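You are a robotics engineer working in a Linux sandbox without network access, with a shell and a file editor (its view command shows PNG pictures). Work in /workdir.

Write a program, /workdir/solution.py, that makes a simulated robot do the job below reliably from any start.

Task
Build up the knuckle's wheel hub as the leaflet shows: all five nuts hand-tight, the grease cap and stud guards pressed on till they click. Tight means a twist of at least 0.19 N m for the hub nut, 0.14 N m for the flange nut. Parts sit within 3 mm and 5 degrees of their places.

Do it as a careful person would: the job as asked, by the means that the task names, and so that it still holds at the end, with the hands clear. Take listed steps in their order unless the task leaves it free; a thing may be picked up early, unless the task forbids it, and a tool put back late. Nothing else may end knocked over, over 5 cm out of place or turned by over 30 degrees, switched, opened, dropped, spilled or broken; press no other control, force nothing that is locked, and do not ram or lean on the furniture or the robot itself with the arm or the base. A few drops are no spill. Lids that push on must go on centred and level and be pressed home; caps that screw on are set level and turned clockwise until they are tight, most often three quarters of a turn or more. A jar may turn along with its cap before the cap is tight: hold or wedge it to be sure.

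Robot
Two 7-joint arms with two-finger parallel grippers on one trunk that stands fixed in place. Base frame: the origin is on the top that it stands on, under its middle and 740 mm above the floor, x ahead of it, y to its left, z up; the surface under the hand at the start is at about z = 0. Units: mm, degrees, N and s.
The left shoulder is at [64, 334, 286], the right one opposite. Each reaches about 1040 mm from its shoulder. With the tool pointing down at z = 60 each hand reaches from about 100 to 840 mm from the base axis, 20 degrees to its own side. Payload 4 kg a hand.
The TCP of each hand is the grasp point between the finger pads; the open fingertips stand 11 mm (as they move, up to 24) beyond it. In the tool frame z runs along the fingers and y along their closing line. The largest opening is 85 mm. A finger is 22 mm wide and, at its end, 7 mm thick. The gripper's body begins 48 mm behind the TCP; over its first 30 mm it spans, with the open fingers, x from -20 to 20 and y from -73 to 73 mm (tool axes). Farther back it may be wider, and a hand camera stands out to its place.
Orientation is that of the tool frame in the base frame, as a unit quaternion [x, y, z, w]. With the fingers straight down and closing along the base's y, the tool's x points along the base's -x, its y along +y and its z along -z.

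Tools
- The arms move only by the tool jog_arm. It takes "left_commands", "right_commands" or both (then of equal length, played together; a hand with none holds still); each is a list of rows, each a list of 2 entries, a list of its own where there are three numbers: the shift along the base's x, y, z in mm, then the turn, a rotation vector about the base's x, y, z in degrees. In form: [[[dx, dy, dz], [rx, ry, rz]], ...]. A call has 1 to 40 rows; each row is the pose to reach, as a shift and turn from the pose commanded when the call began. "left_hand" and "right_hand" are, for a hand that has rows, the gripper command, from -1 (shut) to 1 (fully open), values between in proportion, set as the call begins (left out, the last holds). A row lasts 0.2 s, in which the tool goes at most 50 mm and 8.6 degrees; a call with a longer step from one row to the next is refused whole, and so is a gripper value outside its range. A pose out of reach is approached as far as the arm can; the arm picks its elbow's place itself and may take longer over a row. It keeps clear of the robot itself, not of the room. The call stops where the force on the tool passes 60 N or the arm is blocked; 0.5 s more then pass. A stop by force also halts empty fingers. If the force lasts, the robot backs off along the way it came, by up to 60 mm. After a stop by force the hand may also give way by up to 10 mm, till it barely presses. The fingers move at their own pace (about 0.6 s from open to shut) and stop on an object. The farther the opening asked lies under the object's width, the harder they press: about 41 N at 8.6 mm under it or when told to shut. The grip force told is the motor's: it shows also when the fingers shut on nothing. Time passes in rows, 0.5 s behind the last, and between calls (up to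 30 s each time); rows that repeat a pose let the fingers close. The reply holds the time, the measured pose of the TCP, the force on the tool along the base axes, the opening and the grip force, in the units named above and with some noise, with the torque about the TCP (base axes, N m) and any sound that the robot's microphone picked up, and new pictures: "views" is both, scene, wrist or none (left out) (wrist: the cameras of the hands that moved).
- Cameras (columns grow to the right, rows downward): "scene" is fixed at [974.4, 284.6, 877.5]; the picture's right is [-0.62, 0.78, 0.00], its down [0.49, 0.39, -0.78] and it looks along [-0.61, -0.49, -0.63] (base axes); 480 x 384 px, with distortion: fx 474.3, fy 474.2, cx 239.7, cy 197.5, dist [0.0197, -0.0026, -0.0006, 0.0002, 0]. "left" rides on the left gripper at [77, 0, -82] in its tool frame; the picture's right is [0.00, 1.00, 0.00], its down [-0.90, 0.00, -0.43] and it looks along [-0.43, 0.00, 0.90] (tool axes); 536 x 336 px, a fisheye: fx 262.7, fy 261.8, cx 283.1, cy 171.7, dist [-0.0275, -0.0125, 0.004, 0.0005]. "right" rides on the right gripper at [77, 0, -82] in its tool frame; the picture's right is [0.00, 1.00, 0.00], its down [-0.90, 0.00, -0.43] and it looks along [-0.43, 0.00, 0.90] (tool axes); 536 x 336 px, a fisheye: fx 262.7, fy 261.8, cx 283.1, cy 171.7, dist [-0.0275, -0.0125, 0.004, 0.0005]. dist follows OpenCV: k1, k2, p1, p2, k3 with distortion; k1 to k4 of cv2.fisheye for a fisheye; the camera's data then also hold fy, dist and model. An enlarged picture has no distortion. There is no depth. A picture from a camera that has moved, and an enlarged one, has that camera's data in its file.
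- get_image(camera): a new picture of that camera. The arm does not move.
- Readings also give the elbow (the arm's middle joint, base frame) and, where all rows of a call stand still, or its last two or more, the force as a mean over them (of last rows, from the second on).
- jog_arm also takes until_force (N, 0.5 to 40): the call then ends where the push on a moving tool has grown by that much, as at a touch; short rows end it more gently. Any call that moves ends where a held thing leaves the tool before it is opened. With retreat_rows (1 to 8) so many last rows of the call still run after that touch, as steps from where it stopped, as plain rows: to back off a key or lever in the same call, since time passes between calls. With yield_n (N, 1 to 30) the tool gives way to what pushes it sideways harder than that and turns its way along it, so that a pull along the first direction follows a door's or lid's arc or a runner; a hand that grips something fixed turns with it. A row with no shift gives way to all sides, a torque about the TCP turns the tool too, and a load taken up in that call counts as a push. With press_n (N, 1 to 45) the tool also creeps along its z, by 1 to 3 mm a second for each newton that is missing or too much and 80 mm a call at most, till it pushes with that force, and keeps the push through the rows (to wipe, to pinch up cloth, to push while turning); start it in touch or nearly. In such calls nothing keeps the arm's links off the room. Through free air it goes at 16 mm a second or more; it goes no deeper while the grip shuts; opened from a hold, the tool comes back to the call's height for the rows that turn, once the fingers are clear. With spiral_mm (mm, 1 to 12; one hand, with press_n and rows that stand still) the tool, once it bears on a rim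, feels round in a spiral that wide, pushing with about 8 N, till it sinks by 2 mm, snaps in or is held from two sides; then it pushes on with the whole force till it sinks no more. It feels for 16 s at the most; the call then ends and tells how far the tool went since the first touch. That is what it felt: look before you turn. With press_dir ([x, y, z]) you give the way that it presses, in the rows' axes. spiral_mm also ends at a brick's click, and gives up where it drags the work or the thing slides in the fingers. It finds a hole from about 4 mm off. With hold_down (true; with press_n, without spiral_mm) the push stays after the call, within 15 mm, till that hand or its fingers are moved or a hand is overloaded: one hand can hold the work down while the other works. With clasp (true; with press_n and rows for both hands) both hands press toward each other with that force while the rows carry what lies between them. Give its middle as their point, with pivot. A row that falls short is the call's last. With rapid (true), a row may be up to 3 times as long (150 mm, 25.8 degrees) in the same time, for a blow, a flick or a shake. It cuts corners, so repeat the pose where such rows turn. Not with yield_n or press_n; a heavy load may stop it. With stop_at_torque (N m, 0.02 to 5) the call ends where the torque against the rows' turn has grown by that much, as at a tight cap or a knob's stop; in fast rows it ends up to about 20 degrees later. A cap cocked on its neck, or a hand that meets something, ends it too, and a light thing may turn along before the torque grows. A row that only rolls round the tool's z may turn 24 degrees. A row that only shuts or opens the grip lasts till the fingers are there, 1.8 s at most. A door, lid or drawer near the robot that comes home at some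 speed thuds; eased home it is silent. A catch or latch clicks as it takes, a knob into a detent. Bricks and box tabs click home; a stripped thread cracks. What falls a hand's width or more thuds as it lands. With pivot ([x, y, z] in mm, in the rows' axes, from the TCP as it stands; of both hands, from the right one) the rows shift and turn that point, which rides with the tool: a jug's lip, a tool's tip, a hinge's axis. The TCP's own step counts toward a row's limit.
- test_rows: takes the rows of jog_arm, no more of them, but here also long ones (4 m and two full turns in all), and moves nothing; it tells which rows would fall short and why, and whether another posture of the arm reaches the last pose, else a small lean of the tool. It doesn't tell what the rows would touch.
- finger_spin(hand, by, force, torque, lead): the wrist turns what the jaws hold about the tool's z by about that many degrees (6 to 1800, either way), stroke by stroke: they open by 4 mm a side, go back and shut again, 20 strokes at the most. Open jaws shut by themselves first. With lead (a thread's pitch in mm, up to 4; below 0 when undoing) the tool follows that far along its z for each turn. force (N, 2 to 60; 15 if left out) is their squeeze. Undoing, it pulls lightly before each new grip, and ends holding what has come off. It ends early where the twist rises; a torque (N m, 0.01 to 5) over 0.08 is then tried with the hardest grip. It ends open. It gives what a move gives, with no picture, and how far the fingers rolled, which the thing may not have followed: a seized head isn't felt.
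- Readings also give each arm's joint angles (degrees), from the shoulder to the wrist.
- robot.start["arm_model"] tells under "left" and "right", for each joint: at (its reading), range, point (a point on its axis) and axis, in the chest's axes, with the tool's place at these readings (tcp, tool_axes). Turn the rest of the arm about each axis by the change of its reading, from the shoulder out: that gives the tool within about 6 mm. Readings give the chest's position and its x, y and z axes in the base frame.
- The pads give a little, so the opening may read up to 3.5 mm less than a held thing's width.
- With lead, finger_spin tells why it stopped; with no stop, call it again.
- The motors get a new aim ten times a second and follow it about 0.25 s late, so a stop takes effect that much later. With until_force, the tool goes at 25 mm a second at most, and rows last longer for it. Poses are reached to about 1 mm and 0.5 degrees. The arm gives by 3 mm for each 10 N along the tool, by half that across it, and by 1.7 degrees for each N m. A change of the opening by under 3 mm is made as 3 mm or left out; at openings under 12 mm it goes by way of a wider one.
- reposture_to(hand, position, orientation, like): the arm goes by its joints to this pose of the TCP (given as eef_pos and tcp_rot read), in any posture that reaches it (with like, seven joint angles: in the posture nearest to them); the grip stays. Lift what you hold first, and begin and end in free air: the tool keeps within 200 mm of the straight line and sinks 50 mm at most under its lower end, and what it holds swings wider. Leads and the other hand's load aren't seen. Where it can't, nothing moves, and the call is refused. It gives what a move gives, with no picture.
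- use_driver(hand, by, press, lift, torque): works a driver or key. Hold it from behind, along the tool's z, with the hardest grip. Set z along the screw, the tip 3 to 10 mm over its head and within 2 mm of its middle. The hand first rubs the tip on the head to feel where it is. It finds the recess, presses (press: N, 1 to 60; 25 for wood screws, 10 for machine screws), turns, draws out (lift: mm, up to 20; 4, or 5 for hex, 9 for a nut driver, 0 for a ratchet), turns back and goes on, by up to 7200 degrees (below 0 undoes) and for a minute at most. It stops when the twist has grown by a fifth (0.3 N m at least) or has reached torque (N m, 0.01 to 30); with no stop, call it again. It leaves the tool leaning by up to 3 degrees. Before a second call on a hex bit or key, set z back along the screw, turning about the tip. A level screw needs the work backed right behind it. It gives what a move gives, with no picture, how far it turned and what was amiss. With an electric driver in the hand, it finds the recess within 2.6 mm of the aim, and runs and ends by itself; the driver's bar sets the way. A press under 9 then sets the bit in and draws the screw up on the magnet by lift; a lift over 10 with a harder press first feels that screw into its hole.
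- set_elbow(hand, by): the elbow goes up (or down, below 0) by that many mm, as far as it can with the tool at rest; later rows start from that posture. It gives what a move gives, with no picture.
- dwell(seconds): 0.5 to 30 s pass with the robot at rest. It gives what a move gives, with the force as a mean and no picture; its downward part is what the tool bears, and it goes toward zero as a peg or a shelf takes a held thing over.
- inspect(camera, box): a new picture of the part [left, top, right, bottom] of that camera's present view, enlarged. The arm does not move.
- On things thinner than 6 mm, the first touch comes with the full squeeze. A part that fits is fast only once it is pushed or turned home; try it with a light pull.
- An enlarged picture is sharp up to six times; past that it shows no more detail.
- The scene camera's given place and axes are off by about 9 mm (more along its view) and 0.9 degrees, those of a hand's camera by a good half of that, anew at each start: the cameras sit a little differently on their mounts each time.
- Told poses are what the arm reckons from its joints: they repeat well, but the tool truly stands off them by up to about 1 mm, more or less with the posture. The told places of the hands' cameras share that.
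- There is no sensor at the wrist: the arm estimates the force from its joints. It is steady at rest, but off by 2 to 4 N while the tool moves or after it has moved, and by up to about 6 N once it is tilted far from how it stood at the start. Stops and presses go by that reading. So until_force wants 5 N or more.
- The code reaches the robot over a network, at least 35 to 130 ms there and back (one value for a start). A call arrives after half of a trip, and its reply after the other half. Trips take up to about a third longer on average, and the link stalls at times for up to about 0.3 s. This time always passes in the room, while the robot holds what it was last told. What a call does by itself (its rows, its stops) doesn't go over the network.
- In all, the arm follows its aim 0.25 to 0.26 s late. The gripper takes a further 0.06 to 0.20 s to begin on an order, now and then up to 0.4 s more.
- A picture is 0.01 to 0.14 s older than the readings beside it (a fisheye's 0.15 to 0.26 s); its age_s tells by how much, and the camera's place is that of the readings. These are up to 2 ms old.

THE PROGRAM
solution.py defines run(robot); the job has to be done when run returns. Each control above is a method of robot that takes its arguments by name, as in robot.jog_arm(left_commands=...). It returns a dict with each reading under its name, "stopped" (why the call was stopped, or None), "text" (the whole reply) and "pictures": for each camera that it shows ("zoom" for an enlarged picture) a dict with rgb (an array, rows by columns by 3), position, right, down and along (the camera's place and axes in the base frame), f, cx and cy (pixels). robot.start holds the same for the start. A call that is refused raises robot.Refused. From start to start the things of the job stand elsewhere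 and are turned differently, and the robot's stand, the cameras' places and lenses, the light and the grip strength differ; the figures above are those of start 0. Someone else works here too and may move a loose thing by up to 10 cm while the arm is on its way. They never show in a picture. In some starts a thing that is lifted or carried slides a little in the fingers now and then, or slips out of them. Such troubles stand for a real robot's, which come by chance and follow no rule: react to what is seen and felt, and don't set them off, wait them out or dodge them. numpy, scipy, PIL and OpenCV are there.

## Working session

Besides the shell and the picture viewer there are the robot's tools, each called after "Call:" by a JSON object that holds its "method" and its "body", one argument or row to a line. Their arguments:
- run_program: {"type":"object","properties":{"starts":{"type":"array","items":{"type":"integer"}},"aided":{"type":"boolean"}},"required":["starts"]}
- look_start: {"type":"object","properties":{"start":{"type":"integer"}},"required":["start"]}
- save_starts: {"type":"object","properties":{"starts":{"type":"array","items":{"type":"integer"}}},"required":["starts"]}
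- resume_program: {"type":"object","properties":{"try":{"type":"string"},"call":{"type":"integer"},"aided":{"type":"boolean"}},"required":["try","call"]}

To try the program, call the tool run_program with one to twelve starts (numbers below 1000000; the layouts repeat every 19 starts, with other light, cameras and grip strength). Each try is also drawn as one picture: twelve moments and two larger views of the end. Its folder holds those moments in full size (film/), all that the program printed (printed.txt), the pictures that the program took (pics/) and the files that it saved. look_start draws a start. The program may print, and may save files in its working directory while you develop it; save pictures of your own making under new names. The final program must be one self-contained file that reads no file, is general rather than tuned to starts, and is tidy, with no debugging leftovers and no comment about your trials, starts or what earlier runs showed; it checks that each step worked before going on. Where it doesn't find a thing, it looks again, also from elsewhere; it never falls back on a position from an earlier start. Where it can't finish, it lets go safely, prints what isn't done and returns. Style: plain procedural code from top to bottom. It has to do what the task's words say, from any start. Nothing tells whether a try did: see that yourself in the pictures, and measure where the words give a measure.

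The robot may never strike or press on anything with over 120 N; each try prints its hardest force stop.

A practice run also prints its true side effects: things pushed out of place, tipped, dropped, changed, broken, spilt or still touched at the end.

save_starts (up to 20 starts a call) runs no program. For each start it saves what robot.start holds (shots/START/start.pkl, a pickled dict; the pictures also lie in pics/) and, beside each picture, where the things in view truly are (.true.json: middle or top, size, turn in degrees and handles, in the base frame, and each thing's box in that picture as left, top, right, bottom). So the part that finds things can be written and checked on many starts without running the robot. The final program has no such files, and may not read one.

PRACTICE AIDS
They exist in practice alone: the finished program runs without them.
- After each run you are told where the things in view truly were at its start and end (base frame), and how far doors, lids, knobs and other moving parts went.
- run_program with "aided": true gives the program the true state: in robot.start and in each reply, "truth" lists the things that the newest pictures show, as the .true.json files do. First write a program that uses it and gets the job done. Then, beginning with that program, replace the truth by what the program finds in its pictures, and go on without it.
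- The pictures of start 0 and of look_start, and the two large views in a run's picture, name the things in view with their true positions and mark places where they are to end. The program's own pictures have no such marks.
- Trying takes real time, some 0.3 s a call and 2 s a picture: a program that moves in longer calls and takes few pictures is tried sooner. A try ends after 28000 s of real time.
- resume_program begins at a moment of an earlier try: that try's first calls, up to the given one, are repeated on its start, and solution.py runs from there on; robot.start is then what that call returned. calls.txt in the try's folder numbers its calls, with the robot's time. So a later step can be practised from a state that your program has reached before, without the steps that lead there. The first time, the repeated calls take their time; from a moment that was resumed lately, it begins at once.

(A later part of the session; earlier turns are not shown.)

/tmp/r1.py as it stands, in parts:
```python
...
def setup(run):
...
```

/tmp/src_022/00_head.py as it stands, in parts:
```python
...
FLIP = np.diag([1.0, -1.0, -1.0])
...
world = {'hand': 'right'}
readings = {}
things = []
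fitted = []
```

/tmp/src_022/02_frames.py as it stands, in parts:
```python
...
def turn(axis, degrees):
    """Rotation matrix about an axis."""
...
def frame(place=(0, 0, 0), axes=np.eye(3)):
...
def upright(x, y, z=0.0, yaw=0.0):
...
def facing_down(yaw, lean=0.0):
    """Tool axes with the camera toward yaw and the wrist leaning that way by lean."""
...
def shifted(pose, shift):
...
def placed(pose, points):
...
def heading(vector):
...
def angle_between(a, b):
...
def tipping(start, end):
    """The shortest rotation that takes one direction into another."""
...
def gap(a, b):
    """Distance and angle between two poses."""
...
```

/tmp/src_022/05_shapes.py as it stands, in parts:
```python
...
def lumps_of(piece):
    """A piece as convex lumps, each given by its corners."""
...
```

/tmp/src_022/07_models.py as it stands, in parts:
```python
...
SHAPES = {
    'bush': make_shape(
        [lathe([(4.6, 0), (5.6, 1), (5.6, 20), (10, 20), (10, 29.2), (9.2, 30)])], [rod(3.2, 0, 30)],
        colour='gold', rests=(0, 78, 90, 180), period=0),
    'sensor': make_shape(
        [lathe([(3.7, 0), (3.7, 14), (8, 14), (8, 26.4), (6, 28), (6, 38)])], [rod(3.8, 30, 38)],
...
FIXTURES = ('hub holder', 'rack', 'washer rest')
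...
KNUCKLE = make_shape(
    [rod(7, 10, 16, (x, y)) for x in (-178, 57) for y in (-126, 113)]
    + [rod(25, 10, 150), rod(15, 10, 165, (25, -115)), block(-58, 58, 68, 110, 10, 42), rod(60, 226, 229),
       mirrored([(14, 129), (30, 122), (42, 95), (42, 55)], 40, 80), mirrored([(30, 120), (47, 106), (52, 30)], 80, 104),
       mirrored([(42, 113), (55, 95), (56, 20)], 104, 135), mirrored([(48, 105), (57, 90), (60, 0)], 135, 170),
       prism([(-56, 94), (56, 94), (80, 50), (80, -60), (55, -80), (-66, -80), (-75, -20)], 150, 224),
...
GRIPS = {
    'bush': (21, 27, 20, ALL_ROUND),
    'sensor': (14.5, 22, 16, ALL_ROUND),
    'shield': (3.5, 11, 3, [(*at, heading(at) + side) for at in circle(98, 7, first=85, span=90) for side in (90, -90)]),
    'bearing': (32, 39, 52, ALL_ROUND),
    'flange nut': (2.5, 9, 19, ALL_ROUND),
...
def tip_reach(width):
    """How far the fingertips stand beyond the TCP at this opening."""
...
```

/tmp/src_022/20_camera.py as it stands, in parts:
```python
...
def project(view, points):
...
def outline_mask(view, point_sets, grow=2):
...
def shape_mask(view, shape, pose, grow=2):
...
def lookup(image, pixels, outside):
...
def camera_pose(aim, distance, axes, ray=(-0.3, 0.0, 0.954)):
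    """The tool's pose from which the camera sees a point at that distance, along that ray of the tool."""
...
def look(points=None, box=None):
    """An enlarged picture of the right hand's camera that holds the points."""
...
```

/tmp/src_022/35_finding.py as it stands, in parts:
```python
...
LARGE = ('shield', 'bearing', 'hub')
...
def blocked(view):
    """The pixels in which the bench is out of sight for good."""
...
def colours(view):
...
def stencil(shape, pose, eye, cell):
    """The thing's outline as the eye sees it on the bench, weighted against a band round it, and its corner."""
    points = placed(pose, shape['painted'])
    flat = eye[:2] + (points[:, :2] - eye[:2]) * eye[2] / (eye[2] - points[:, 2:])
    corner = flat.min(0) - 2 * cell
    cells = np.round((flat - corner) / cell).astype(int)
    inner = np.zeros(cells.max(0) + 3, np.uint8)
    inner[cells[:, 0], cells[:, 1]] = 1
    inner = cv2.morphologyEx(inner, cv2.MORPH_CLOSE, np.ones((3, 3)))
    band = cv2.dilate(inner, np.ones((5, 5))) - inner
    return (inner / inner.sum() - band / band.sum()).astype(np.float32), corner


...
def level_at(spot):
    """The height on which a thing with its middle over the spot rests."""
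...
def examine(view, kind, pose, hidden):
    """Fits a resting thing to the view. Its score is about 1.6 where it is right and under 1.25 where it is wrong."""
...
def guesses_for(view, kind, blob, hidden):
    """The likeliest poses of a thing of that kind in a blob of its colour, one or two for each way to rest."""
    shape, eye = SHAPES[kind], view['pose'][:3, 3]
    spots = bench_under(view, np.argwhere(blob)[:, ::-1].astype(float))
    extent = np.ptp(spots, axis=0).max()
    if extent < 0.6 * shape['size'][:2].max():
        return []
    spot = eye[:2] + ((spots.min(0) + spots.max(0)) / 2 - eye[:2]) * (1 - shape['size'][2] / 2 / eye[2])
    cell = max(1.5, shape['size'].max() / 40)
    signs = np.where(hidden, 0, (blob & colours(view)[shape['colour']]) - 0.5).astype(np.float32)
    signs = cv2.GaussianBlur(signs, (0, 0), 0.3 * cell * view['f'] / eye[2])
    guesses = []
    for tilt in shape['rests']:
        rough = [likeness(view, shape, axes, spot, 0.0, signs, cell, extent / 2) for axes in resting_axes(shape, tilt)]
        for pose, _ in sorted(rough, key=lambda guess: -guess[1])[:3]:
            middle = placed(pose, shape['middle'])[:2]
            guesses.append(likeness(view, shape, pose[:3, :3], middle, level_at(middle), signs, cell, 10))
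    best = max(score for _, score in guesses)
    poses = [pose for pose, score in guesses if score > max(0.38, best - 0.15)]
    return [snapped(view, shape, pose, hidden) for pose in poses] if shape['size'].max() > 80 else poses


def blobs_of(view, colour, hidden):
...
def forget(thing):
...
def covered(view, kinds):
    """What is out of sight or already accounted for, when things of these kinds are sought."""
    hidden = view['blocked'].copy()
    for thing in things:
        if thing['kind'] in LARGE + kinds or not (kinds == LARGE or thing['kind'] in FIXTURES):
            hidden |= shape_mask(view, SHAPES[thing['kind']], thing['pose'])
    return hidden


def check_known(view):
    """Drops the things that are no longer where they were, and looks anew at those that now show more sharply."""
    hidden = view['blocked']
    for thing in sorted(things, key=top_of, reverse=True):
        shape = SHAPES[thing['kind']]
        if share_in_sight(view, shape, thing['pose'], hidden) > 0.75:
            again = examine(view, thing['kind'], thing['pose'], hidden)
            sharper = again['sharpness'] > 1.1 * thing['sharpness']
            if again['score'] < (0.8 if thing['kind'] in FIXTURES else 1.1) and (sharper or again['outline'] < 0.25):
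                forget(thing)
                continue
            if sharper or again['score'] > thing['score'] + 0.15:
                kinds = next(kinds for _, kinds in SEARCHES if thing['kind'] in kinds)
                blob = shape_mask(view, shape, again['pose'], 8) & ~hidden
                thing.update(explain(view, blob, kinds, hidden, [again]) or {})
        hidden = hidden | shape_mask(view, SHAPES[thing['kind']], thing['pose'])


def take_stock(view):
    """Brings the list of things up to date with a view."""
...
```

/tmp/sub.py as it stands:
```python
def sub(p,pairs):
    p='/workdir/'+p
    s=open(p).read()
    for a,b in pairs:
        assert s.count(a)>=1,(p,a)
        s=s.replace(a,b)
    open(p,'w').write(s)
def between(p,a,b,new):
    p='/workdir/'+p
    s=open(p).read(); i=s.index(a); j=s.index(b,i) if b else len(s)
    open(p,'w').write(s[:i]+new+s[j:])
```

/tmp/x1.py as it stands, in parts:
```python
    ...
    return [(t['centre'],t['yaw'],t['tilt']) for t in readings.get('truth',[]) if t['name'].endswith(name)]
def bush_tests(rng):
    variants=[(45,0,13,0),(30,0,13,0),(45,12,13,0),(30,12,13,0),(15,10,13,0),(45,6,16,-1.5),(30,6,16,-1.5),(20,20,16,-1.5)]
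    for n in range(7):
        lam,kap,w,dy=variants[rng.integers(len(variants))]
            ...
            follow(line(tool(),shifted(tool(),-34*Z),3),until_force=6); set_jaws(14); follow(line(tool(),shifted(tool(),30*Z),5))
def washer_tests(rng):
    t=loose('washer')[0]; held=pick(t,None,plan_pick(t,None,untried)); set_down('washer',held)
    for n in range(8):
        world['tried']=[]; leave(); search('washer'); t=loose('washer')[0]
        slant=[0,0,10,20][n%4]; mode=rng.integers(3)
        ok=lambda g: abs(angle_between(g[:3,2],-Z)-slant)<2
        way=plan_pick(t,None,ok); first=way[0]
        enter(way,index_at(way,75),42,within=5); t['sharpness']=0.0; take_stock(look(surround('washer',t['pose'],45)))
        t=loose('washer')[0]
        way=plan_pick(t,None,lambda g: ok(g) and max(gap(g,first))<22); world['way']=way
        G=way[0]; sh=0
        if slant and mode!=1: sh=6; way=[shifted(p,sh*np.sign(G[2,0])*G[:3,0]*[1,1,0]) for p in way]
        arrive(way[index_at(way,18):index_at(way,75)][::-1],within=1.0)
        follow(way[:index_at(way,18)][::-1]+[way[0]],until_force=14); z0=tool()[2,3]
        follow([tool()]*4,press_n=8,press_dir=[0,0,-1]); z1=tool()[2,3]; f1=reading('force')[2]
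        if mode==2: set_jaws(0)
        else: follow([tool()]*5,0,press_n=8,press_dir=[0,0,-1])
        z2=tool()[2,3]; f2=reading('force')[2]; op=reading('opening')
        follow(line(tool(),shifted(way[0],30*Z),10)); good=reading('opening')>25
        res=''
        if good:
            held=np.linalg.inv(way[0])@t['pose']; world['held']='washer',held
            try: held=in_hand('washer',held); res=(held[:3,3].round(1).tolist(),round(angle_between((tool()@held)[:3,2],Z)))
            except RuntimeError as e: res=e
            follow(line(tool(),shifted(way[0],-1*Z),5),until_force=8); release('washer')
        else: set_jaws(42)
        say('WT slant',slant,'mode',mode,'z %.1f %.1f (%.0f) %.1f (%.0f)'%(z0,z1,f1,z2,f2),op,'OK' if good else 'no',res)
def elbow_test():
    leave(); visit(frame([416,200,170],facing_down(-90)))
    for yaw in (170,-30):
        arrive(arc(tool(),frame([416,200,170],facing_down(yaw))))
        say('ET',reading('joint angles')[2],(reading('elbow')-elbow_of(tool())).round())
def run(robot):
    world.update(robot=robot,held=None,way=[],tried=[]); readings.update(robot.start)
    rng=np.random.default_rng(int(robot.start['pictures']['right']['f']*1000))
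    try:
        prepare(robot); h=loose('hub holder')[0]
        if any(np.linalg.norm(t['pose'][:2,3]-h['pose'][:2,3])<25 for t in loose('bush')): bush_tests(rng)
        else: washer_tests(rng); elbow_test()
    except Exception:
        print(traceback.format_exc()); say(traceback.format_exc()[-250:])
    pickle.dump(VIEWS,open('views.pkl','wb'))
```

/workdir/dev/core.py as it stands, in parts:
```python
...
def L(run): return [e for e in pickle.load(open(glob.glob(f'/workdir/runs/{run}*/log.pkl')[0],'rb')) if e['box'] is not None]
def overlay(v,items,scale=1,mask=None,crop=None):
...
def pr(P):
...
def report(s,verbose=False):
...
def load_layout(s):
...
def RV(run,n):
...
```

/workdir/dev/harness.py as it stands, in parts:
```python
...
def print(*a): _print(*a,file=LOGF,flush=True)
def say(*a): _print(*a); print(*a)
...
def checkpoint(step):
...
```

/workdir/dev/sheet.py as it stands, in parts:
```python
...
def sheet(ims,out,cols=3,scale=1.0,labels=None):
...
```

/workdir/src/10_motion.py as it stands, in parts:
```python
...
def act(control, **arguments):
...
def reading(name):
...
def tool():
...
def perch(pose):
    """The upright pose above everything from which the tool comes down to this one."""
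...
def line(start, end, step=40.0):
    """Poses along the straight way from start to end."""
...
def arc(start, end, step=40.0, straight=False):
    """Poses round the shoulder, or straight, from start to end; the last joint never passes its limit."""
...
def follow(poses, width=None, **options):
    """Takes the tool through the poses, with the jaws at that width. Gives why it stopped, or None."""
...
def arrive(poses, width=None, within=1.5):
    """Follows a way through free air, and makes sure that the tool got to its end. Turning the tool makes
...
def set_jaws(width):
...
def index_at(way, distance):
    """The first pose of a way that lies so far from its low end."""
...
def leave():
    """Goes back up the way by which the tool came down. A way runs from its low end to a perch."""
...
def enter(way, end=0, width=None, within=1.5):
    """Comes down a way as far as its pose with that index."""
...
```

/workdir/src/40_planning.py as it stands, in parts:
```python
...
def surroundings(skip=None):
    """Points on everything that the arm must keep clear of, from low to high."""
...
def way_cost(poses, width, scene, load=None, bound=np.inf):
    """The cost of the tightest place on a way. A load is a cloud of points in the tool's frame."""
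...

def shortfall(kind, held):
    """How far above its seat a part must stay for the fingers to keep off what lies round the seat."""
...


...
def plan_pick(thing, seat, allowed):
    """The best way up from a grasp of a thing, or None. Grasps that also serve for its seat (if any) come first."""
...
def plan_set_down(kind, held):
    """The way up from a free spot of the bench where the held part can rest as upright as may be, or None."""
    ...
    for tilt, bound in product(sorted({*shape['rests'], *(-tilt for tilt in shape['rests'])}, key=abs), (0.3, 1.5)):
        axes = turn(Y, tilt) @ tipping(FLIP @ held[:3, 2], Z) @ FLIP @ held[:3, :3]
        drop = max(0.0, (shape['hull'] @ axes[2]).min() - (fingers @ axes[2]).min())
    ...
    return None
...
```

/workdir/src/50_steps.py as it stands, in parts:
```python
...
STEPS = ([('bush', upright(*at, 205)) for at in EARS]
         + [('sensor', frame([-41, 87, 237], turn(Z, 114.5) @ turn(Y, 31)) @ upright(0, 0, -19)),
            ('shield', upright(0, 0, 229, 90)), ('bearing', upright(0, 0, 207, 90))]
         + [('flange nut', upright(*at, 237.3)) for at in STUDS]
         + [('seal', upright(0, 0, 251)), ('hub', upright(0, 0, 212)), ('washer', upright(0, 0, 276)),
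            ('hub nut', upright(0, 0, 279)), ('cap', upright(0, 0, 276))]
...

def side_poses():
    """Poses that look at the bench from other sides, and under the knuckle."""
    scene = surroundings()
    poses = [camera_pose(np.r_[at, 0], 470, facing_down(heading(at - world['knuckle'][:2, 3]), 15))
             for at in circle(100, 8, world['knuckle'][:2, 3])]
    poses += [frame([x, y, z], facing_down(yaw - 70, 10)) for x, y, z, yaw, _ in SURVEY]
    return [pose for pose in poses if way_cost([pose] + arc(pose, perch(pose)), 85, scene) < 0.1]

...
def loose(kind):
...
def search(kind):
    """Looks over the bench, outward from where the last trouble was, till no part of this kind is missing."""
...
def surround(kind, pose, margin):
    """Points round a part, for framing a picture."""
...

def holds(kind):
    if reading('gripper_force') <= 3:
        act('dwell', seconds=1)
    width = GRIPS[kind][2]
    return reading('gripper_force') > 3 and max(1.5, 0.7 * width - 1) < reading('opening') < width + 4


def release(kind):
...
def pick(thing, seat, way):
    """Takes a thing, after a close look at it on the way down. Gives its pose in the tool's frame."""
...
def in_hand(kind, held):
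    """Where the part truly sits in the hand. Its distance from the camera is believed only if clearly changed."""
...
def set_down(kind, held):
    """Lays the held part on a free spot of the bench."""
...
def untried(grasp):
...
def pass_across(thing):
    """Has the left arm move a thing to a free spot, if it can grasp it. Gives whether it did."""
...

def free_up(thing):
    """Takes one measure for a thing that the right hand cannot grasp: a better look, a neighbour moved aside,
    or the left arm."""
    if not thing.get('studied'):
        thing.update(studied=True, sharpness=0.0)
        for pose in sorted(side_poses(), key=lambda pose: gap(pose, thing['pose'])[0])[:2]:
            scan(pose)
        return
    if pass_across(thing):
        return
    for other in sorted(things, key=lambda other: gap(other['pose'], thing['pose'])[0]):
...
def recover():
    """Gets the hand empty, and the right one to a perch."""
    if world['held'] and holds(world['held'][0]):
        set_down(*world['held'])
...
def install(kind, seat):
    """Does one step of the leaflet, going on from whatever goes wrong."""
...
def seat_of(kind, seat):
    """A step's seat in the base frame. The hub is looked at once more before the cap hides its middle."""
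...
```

```bash
cd /workdir; cat > /tmp/e2.py <<'E'
exec(open('/tmp/sub.py').read())
sub('src/35_finding.py',[
("for pose in poses] if shape['size'].max() > 80 else poses","for pose in poses] if kind in LARGE + FIXTURES else poses"),
("not (kinds == LARGE or thing['kind'] in FIXTURES):","not (kinds == LARGE or thing['kind'] in FIXTURES + ('washer',)):"),
("""        hidden = hidden | shape_mask(view, SHAPES[thing['kind']], thing['pose'])
""","""        mouths = [placed(thing['pose'], lumps_of(hole)[0][24:]) for hole in shape['holes'] if thing['kind'] in FIXTURES]
        hidden = hidden | shape_mask(view, SHAPES[thing['kind']], thing['pose']) & ~outline_mask(view, mouths, 0)
"""),
])
sub('src/40_planning.py',[
("axes = turn(Y, tilt) @ tipping(FLIP @ held[:3, 2], Z) @ FLIP @ held[:3, :3]","axes = turn(Y, tilt) @ turn(Z, -heading(held[2, :3] + 0.05 * held[0, :3]))"),
('''def shortfall(''','''def ways_to_pinch(thing):
    """Ways up from a bush that lies in the holder's bore, where only the fingers' corners reach its head, end to end.
    Their first eight steps lift it out."""
    axis, scene = thing['pose'][:3, 2], surroundings(thing)
    up = turn(np.cross(axis, Z), 90) @ axis
    for lean, sign in product((30, -30, 45, -45, 20, -20), (1, -1)):
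        along = turn(axis, lean) @ -up
        axes = np.c_[np.cross(sign * axis, along), sign * axis, along]
        corner = [-9 * np.sign(axes[2, 0]), 0, tip_reach(PINCH)]
        pinch = frame(placed(thing['pose'], 25 * Z) + 6 * up - axes @ corner, axes)
        clear = shifted(pinch, 16 * up + 30 * Z)
        way = [shifted(pinch, 2 * k * up) for k in range(9)] + [clear] + arc(clear, perch(clear), 22)
        if way_cost(way[8:], PINCH, scene) < 2:
            yield way


def shortfall('''),
])
sub('src/07_models.py',[("BENCH = ","PINCH = 13\nBENCH = ")])
sub('src/50_steps.py',[
('''def holds(kind):
    if reading('gripper_force') <= 3:
        act('dwell', seconds=1)
    width = GRIPS[kind][2]
    return reading('gripper_force') > 3 and max(1.5, 0.7 * width - 1) < reading('opening') < width + 4
''','''def holds(kind=None):
    """Whether the fingers are shut on something, and as wide apart as that kind of part needs."""
    if reading('gripper_force') <= 3:
        act('dwell', seconds=1)
    narrow, wide = (0.7 * GRIPS[kind][2] - 1, GRIPS[kind][2] + 4) if kind else (0, 85)
    return reading('gripper_force') > 3 and max(1.5, narrow) < reading('opening') < wide
'''),
("if world['held'] and holds(world['held'][0]):","if world['held'] and holds():"),
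('''def side_poses():
    """Poses that look at the bench from other sides, and under the knuckle."""
    scene = surroundings()
''','''def side_poses(thing=None):
    """Poses that look at the bench from other sides, under the knuckle, and from straight over a thing."""
    scene = surroundings()
'''),
('''    return [pose for pose in poses if way_cost([pose] + arc''','''    poses += [camera_pose(thing['pose'][:3, 3], 220, facing_down(yaw), Z) for yaw in range(-120, 180, 60) if thing]
    return [pose for pose in poses if way_cost([pose] + arc'''),
('''def free_up(thing):
    """Takes one measure for a thing that the right hand cannot grasp: a better look, a neighbour moved aside,
    or the left arm."""
''','''def fish_out(thing):
    """Moves a bush that lies in the holder's bore to a free spot, if the fingers get at it. Gives whether they did."""
    sunk = thing['kind'] == 'bush' and level_at(thing['pose'][:2, 3] + 15 * thing['pose'][:2, 2]) == SHAPES['hub holder']['level']
    way = next((way for way in ways_to_pinch(thing) if untried(way[0])), None) if sunk else None
    if way is None:
        return False
    world['tried'].append(way[0])
    thing['studied'] = False
    enter(way, 8, PINCH, within=0.8)
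    down = (way[0] - way[1])[:3, 3] / 2
    follow(way[7::-1] + [shifted(way[0], 2 * down)], until_force=6)
    if (way[0] - tool())[:3, 3] @ down > 1.5:
        follow([tool()] * 2, press_n=8, spiral_mm=2.5, press_dir=down.tolist())
    set_jaws(0)
    if not holds():
        raise RuntimeError('the bush is not in the fingers')
    forget(thing)
    world['held'] = 'bush', np.linalg.inv(way[0]) @ thing['pose']
    arrive(way[2:10], within=5)
    set_down(*world['held'])
    return True


def free_up(thing):
    """Takes one measure for a thing that the right hand cannot grasp: a better look, a pinch, the left arm,
    or a neighbour moved aside."""
'''),
("for pose in sorted(side_poses(), key=","for pose in sorted(side_poses(thing), key="),
("    if pass_across(thing):\n","    if fish_out(thing) or pass_across(thing):\n"),
])
E
python3 /tmp/e2.py; export OMP_NUM_THREADS=1; python3 /tmp/r1.py | cut -c1-200; python3 - <<'E'
exec(open('/workdir/dev/core.py').read())
load_layout(0)
b=[t for t in things if t['kind']=='bush' and t['pose'][2,2]<.5][0]
ws=list(ways_to_pinch(b)); print(len(ws),[w[0][:3,2] for w in ws], ws[0][0][:3,3])
held=np.linalg.inv(ws[0][0])@b['pose']; readings.update(right_eef_pos=ws[0][9][:3,3],right_tcp_rot=Rot.from_matrix(ws[0][9][:3,:3]).as_quat())
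print([p[:3,3] for p in sorted(side_poses(b),key=lambda p:gap(p,b['pose'])[0])[:3]])
forget(b); t=time.time(); w=plan_set_down('bush',held); print(time.time()-t, w and (w[0],pr(w[0]@held)))
c=b['pose'].copy()
for yaw in range(0,360,30):
    b['pose']=upright(215,-65,0,yaw)@upright(-215,65)@c; things.append(b); print(yaw,len(list(ways_to_pinch(b))),end='; '); forget(b)
E
grep -n "^ *[0-9]* jog.*" runs/024_start38/trace.txt | sed -n '/^1[0-9][0-9]:11[3-9] /p' | head -3; grep "^117 \|^119 " runs/024_start38/trace.txt | cut -c1-100
```

```text
024_start55 56: r1.59/0.95 w1.70/0.80 w0 1.64 None | 60: r1.63/0.96 w1.57/0.72 w0 1.59 washer rest | 72: r1.29/0.85 w1.51/0.78 w0 0.93 None
022_start39 41: r1.53/0.97 w1.63/0.74 w0 1.50 washer rest | 45: r1.62/0.97 w1.70/0.80 w0 1.64 washer rest | 49: r1.61/0.97 w1.61/0.76 w0 1.62 washer rest
022_start40 45: r1.51/0.91 w1.62/0.75 w0 1.49 None | 49: r1.59/0.94 w1.60/0.77 w0 1.60 washer rest
022_start43 41: r1.56/0.94 w1.68/0.78 w0 1.66 None | 45: r1.65/0.96 w1.76/0.83 w0 1.74 None | 49: r1.66/0.97 w1.61/0.74 w0 1.63 washer rest
022_start46 45: r1.56/0.92 w1.46/0.70 w0 1.32 None | 49: r1.63/0.96 w1.63/0.77 w0 1.62 washer rest
022_start49 41: r1.56/0.94 w1.67/0.77 w0 1.62 None | 45: r1.68/0.98 w1.72/0.79 w0 1.68 washer rest | 49: r1.66/0.97 w1.61/0.74 w0 1.62 washer rest
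022_start41 41: r1.48/0.90 w1.46/0.59 w0 1.31 None | 45: r1.62/0.94 w1.62/0.73 w0 1.56 washer rest | 49: r1.62/0.95 w1.68/0.81 w0 1.66 washer rest | 53: r1.57/0.95 w1.63/0.79 w0 1.63 washer rest
3 [array([-0.5 ,  0.15, -0.85]), array([-0.71,  0.13, -0.7 ]), array([-0.34,  0.16, -0.93])] [219.15 -62.99  44.13]
[array([175.01, -18.24, 141.39]), array([ 134.82, -117.13,  331.49]), array([317.03, -43.47, 331.49])]
0.07167291641235352 (array([[ -0.86,  -0.49,   0.15, 370.89],
       [ -0.51,   0.85,  -0.15, 142.18],
       [ -0.05,  -0.21,  -0.98,  40.07],
       [  0.  ,   0.  ,   0.  ,   1.  ]]), array([ 352.66,  152.71,    5.59, -126.05,   78.  ]))
0 3; 30 3; 60 5; 90 0; 120 2; 150 7; 180 8; 210 6; 240 0; 270 0; 300 0; 330 1; 156:113 jog_ar 9  t221 [335.6 -69.1 430.6] F [-0.1  0.2 -0.5] op 13.9 0 q3 -2 
157:114 jog_ar 2  t222 [ 373.  -135.6  429.9] F [0.4 0.8 0.4] op 13.9 0 q3 1 
158:115 jog_ar 20 {'right_hand': -0.69} t227 [217.2 -70.4  61.2] F [0.5 0.7 2.6] op 13.9 0 q3 -7 
117 jog_ar 9 {'until_force': 6} t230 [219.3 -66.5  46.3] F [0.7 0.6 2. ] op 13.9 0 q3 -8 stopped in 
119 jog_ar 1 {'right_hand': -1.0} t231 [218.5 -66.3  46.6] F [0.9 3.3 1.9] op 10.1 36 q3 -8 
```

```bash
cd /workdir; export OMP_NUM_THREADS=1; cat > /tmp/r2.py <<'E'
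__name__='x'
exec(open('/tmp/r1.py').read())
ims=[]
for run,n in (('022_start43',45),('024_start55',56),('022_start46',45)):
    setup(run); v=RV(run,n); h=blocked(v); dy=world['knuckle'][1,3]+300; u=project(v,np.array([215,85+dy,0]))
    blob=[b for b in blobs_of(v,'grey',h) if lookup(b,u,False)][0]
    G=guesses_for(v,'washer rest',blob,h); E=[examine(v,'washer rest',g,h) for g in G]
    print(blob.sum(),[(pr(g).round(1).tolist(),round(e['score'],2)) for g,e in zip(G,E)])
    im=overlay(v,[('washer rest',e['pose']) for e in E[:1]],3,blob&colours(v)['grey']); ims.append(cv2.getRectSubPix(im,(400,400),tuple(map(float,3*u))))
sheet(ims,'/tmp/s.png',3,1,[0,1,2])
load_layout(0)
b=[t for t in things if t['kind']=='bush' and t['pose'][2,2]<.5][0]; forget(loose('hub')[0]); c=b['pose'].copy()
for yaw in range(0,360,15):
    b['pose']=upright(215,-65,0,yaw)@upright(-215,65)@c; print(yaw,len(list(ways_to_pinch(b))),end='; ')
E
python3 /tmp/r2.py
```

```text
2192 [([218.6, 78.1, 0.0, 94.0, 0.0], np.float64(1.04)), ([216.3, 85.4, 0.0, 105.0, 0.0], np.float64(0.88)), ([216.3, 90.7, 0.0, 83.0, 0.0], np.float64(1.06))]
2426 [([218.0, 141.7, 0.0, 86.0, 0.0], np.float64(1.07)), ([216.9, 125.4, 0.0, 97.0, 0.0], np.float64(0.94)), ([218.2, 141.9, 0.0, 83.0, 0.0], np.float64(1.07))]
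2315 [([218.6, 128.2, 0.0, 94.0, 0.0], np.float64(1.01)), ([218.8, 126.7, 0.0, 97.0, 0.0], np.float64(0.99)), ([217.3, 128.0, 0.0, 83.0, 0.0], np.float64(0.92))]
0 3; 15 3; 30 3; 45 3; 60 5; 75 6; 90 6; 105 7; 120 8; 135 7; 150 8; 165 8; 180 8; 195 8; 210 6; 225 6; 240 5; 255 3; 270 3; 285 3; 300 2; 315 1; 330 1; 345 3; 
```

View /tmp/s.png

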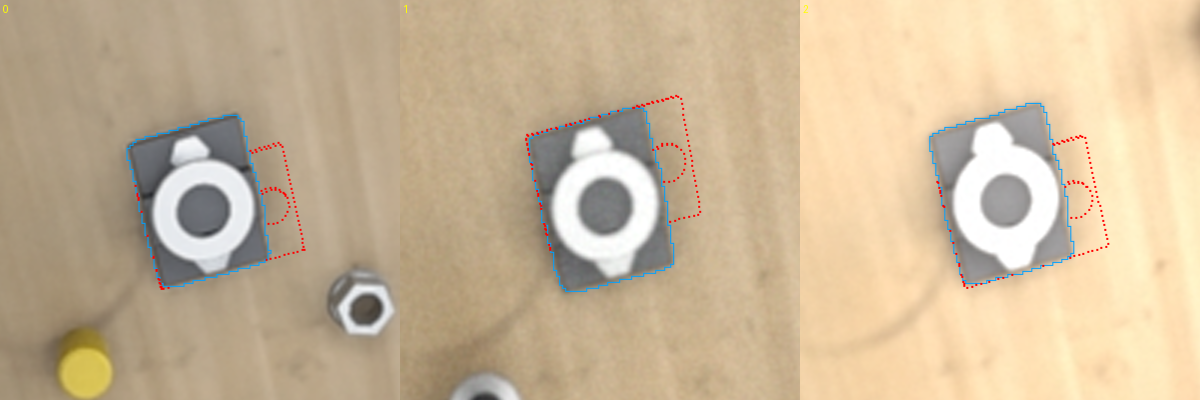

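```bash
cd /workdir; export OMP_NUM_THREADS=1 OPENBLAS_NUM_THREADS=1; cat > /tmp/sv.py <<'E'
__name__='x'
exec(open('/tmp/r1.py').read())
for run in sys.argv[1:]:
    s=int(run.split('start')[1]); ns=setup(run); things.clear(); fitted.clear(); t0=time.time(); ev=[]
    _f=globals().setdefault('_f0',forget)
    def forget(t): ev.append('-'+t['kind']); _f(t)
    for n in ns[7:17]: take_stock(RV(run,n))
    print(run,'%.0fs'%(time.time()-t0),ev,end=' '); report(s)
E
R="022_start39 022_start40 022_start41 022_start42 022_start43 022_start44"; Q="022_start45 022_start46 022_start47 022_start49 022_start50 022_start51"
(python3 /tmp/sv.py $R > /tmp/a1.txt & python3 /tmp/sv.py $Q > /tmp/a2.txt; wait)
python3 - <<'E'
exec(open('/tmp/sub.py').read())
sub('src/35_finding.py',[("""    points = placed(pose, shape['painted'])
    flat""","""    points = placed(pose, np.vstack([shape['painted'], shape['skin'][shape['skin'][:, 2] >= shape.get('bare', 0)]]))
    flat""")])
E
(python3 /tmp/sv.py $R > /tmp/b1.txt & python3 /tmp/sv.py $Q > /tmp/b2.txt; wait)
for f in a b; do cat /tmp/${f}1.txt /tmp/${f}2.txt | sed 's/022_start//; s/| fix hub holder/|hh/; s/ washer rest/ wr/; s/\[[- 0-9.]*\]\/0//g' | cut -c1-260; echo; done
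```

```text
39 25s [] 39 minscore 1.47 OFF sensor [195. 176.  19.] d0.7 tilt 180/0 s1.86 |hh:1.86 rack:1.58 wr:1.53 | guards  
40 18s ['-washer'] 40 minscore 1.41 fix hub holder:1.83 rack:1.58 wr:1.61 | guards  
41 19s ['-flange nut', '-bush'] 41 minscore 1.59 OFF sensor [466. -26.  19.] d0.5 tilt 180/0 s1.86 |hh:1.88 rack:1.61 wr:1.63 | guards  
42 19s ['-bush', '-bush', '-flange nut'] 42 minscore 1.52 MISS seal [ 254. -824.    4.] | OFF bush [ 415. -398.   15.] d4.2 tilt 0/0 s1.84 | OFF bush [ 432. -247.   15.] d3.0 tilt 0/0 s1.76 | OFF flange nut [ 404. -135.    7.] d3.4 tilt 0/0 s1.70 | OFF guard [
43 20s ['-hub nut', '-washer'] 43 minscore 1.50 OFF hub [ 130. -139.   38.] d3.1 tilt 0/0 s1.72 |hh:1.88 rack:1.58 wr:1.66 | guards   | EXTRA flange nut [ 274. -178.   20.] tilt 92 s1.48
44 16s [] 44 minscore 1.48 fix rack:1.61 wr:1.58 | guards  
45 23s ['-flange nut', '-rack', '-bush'] 45 minscore 1.52 OFF sensor [486.  11.  19.] d1.3 tilt 180/0 s1.84 |hh:1.86 rack:1.64 wr:1.56 | guards  
46 14s ['-guard'] 46 minscore 1.38 OFF bearing [ 433. -414.   24.] d3.8 tilt 0/0 s1.67 | OFF flange nut [ 469. -208.    7.] d4.3 tilt 0/0 s1.68 | OFF flange nut [ 459. -138.    7.] d4.4 tilt 0/0 s1.67 | fix rack:1.54 hub holder:1.43 wr:1.57 | guards  
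47 19s ['-flange nut', '-hub holder', '-guard', '-bush', '-guard'] 47 minscore 1.37 OFF guard [ 431. -233.   13.] d4.7 tilt 0/0 s1.79 | fix rack:1.60 hub holder:1.88 wr:1.54 | guards  
49 19s ['-washer'] 49 minscore 1.42 fix rack:1.62 hub holder:1.84 wr:1.67 | guards  
50 17s ['-seal', '-hub nut', '-bush', '-guard'] 50 minscore 1.37 OFF seal [ 444. -682.    4.] d4.3 tilt 0/0 s1.82 | OFF bush [ 354. -136.   15.] d3.7 tilt 0/0 s1.78 | OFF sensor [ 205. -283.   29.] d3.7 tilt 0/0 s1.90 | OFF flange nut [ 154. -112.    7.] d4.2 
51 19s ['-bush'] 51 minscore 1.45 MISS bush [481.  33.  15.] |hh:1.88 rack:1.65 wr:1.60 | guards   | EXTRA flange nut [479.  35.   0.] tilt 0 s1.52

39 20s [] 39 minscore 1.47 OFF sensor [195. 176.  19.] d0.7 tilt 180/0 s1.86 |hh:1.86 rack:1.59 wr:1.52 | guards  
40 18s [] 40 minscore 1.40 fix hub holder:1.83 rack:1.58 wr:1.51 | guards  
41 19s ['-flange nut', '-bush'] 41 minscore 1.59 OFF sensor [466. -26.  19.] d0.5 tilt 180/0 s1.86 |hh:1.87 rack:1.61 wr:1.48 | guards  
42 20s ['-bush', '-bush', '-flange nut'] 42 minscore 1.43 OFF bush [ 415. -398.   15.] d4.0 tilt 0/0 s1.84 | OFF bush [ 432. -247.   15.] d3.0 tilt 0/0 s1.76 | OFF flange nut [ 404. -135.    7.] d3.4 tilt 0/0 s1.70 | OFF guard [393. -47.  13.] d3.5 tilt 0/0 s1
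43 20s ['-hub nut'] 43 minscore 1.46 OFF hub [ 130. -139.   38.] d3.1 tilt 0/0 s1.72 |hh:1.88 rack:1.60 wr:1.55 | guards   | EXTRA flange nut [ 279. -178.   21.] tilt 92 s1.42
44 17s [] 44 minscore 1.48 fix rack:1.62 wr:1.58 | guards  
45 18s ['-flange nut', '-rack', '-bush'] 45 minscore 1.52 OFF sensor [486.  11.  19.] d1.3 tilt 180/0 s1.84 |hh:1.86 rack:1.64 wr:1.56 | guards  
46 14s ['-cap', '-cap', '-guard'] 46 minscore 1.38 OFF bearing [ 433. -414.   24.] d3.8 tilt 0/0 s1.67 | OFF flange nut [ 469. -208.    7.] d4.3 tilt 0/0 s1.68 | OFF flange nut [ 459. -138.    7.] d4.4 tilt 0/0 s1.67 | fix rack:1.54 hub holder:1.43 wr:1.59 | g
47 18s ['-flange nut', '-guard', '-flange nut', '-bush', '-guard'] 47 minscore 1.37 OFF guard [ 431. -233.   13.] d4.7 tilt 0/0 s1.79 |hh:1.73 rack:1.60 wr:1.54 | guards  
49 19s [] 49 minscore 1.42 fix hub holder:1.84 rack:1.61 wr:1.56 | guards  
50 19s ['-seal', '-hub nut', '-bush', '-guard'] 50 minscore 1.37 OFF seal [ 444. -682.    4.] d4.3 tilt 0/0 s1.82 | OFF bush [ 354. -136.   15.] d3.7 tilt 0/0 s1.78 | OFF sensor [ 205. -283.   29.] d3.7 tilt 0/0 s1.90 | OFF flange nut [ 154. -112.    7.] d4.2 
51 23s ['-bush'] 51 minscore 1.45 MISS bush [481.  33.  15.] |hh:1.88 rack:1.65 wr:1.60 | guards   | EXTRA flange nut [479.  35.   0.] tilt 0 s1.52
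```

```bash
cd /workdir; export OMP_NUM_THREADS=1; cat > /tmp/r3.py <<'E'
__name__='x'
exec(open('/tmp/r1.py').read())
ims=[];L=[]
for run,N in (('022_start43',None),('022_start42',(313,317,321,351,367))):
    ns=setup(run)
    for n in N or ns[7:17]:
        try: v=RV(run,n)
        except IndexError: continue
        u=project(v,np.array([300,-180,25.]))
        if 60<u[0]<476 and 60<u[1]<500 and v['pose'][1,3]>-200:
            im=overlay(v,[],3,shape_mask(v,KNUCKLE,world['knuckle'])); ims.append(cv2.getRectSubPix(im,(400,400),tuple(map(float,3*u)))); L.append(n); print(n,v['pose'][:3,3])
sheet(ims[:6],'/tmp/s.png',3,1,L[:6])
E
python3 /tmp/r3.py
```

```text
41 [216.89 -30.33 481.69]
53 [488.27 -21.38 482.23]
57 [318.02  -3.57 421.67]
313 [483.2  -17.15 479.63]
321 [212.93 -28.25 479.45]
351 [315.24  50.9  396.98]
```

View /tmp/s.png

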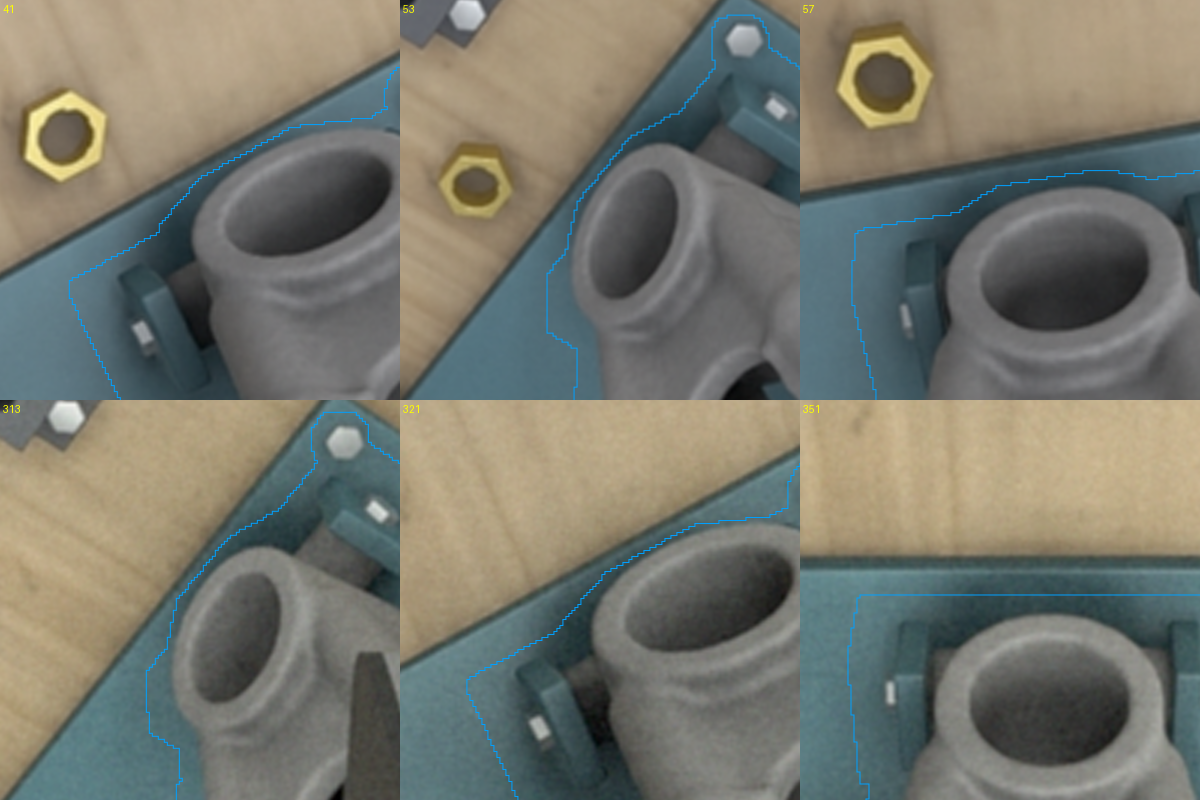

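```bash
cd /workdir; python3 - <<'E'
s=open('/tmp/x1.py').read()
a=s.index('def bush_tests'); b=s.index('def washer_tests'); c=s.index('def elbow_test')
w='''def washer_tests(rng):
    for k in range(3):
        try:
            search('washer'); t=loose('washer')[0]; held=pick(t,None,plan_pick(t,None,untried)); set_down('washer',held); break
        except RuntimeError as e: say(e)
    for n in range(9):
      try:
        world['tried']=[]; leave(); world['trouble']=tool(); search('washer'); t=loose('washer')[0]
        slant=[0,5,10,5,10,15][rng.integers(6)]; mode=rng.integers(4)
        ok=lambda g: abs(angle_between(g[:3,2],-Z)-slant)<2
        way=plan_pick(t,None,ok); first=way[0]
        enter(way,index_at(way,75),42,within=5); t['sharpness']=0.0; take_stock(look(surround('washer',t['pose'],45)))
        if not any(t is o for o in things): continue
        way=plan_pick(t,None,lambda g: ok(g) and max(gap(g,first))<22); world['way']=way
        G=way[0]; sh=[0,5,8,8][mode]*(slant>0)
        way=[shifted(p,sh*np.sign(G[2,0])*G[:3,0]*[1,1,0]) for p in way]
        arrive(way[index_at(way,18):index_at(way,75)][::-1],within=1.0)
        follow(way[:index_at(way,18)][::-1]+[way[0]],until_force=14); z0=tool()[2,3]
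        follow([tool()]*4,press_n=8,press_dir=[0,0,-1]); z1=tool()[2,3]; f1=reading('force')[2]
        if mode==3: follow([tool()]*5,0,press_n=18,press_dir=[0,0,-1])
        else: set_jaws(0)
        z2=tool()[2,3]; f2=reading('force')[2]; op=reading('opening')
        follow(line(tool(),shifted(way[0],30*Z),10)); good=reading('opening')>25
        res=''
        if good:
            held=np.linalg.inv(way[0])@t['pose']; world['held']='washer',held
            try: held=in_hand('washer',held); res=(held[:3,3].round(1).tolist(),round(angle_between((tool()@held)[:3,2],Z)))
            except RuntimeError as e: res=e
            follow(line(tool(),shifted(way[0],-1*Z),5),until_force=8); release('washer')
        else: set_jaws(42)
        say('WT',slant,'m',mode,'z %.1f %.1f (%.0f) %.1f (%.0f)'%(z0,z1,f1,z2,f2),op,'OK' if good else 'no',res)
      except (RuntimeError,IndexError,TypeError) as e: say('WT',repr(e)[:60])
'''
s=s[:a]+w+s[c:]
s=s.replace("int(robot.start['pictures']['right']['f']*1000)","int(robot.start['pictures']['right']['rgb'].sum())")
s=s.replace("for t in loose('bush')): bush_tests(rng)","""for t in loose('bush')):
            for step in range(3):
                checkpoint(step); kind,seat=STEPS[step]; world['kind']=kind; install(kind,seat_of(kind,seat))
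            say('done')""")
open('/tmp/x2.py','w').write(s)
E
python3 dev/build.py --extra /tmp/x2.py
```

```text
1817 lines
```

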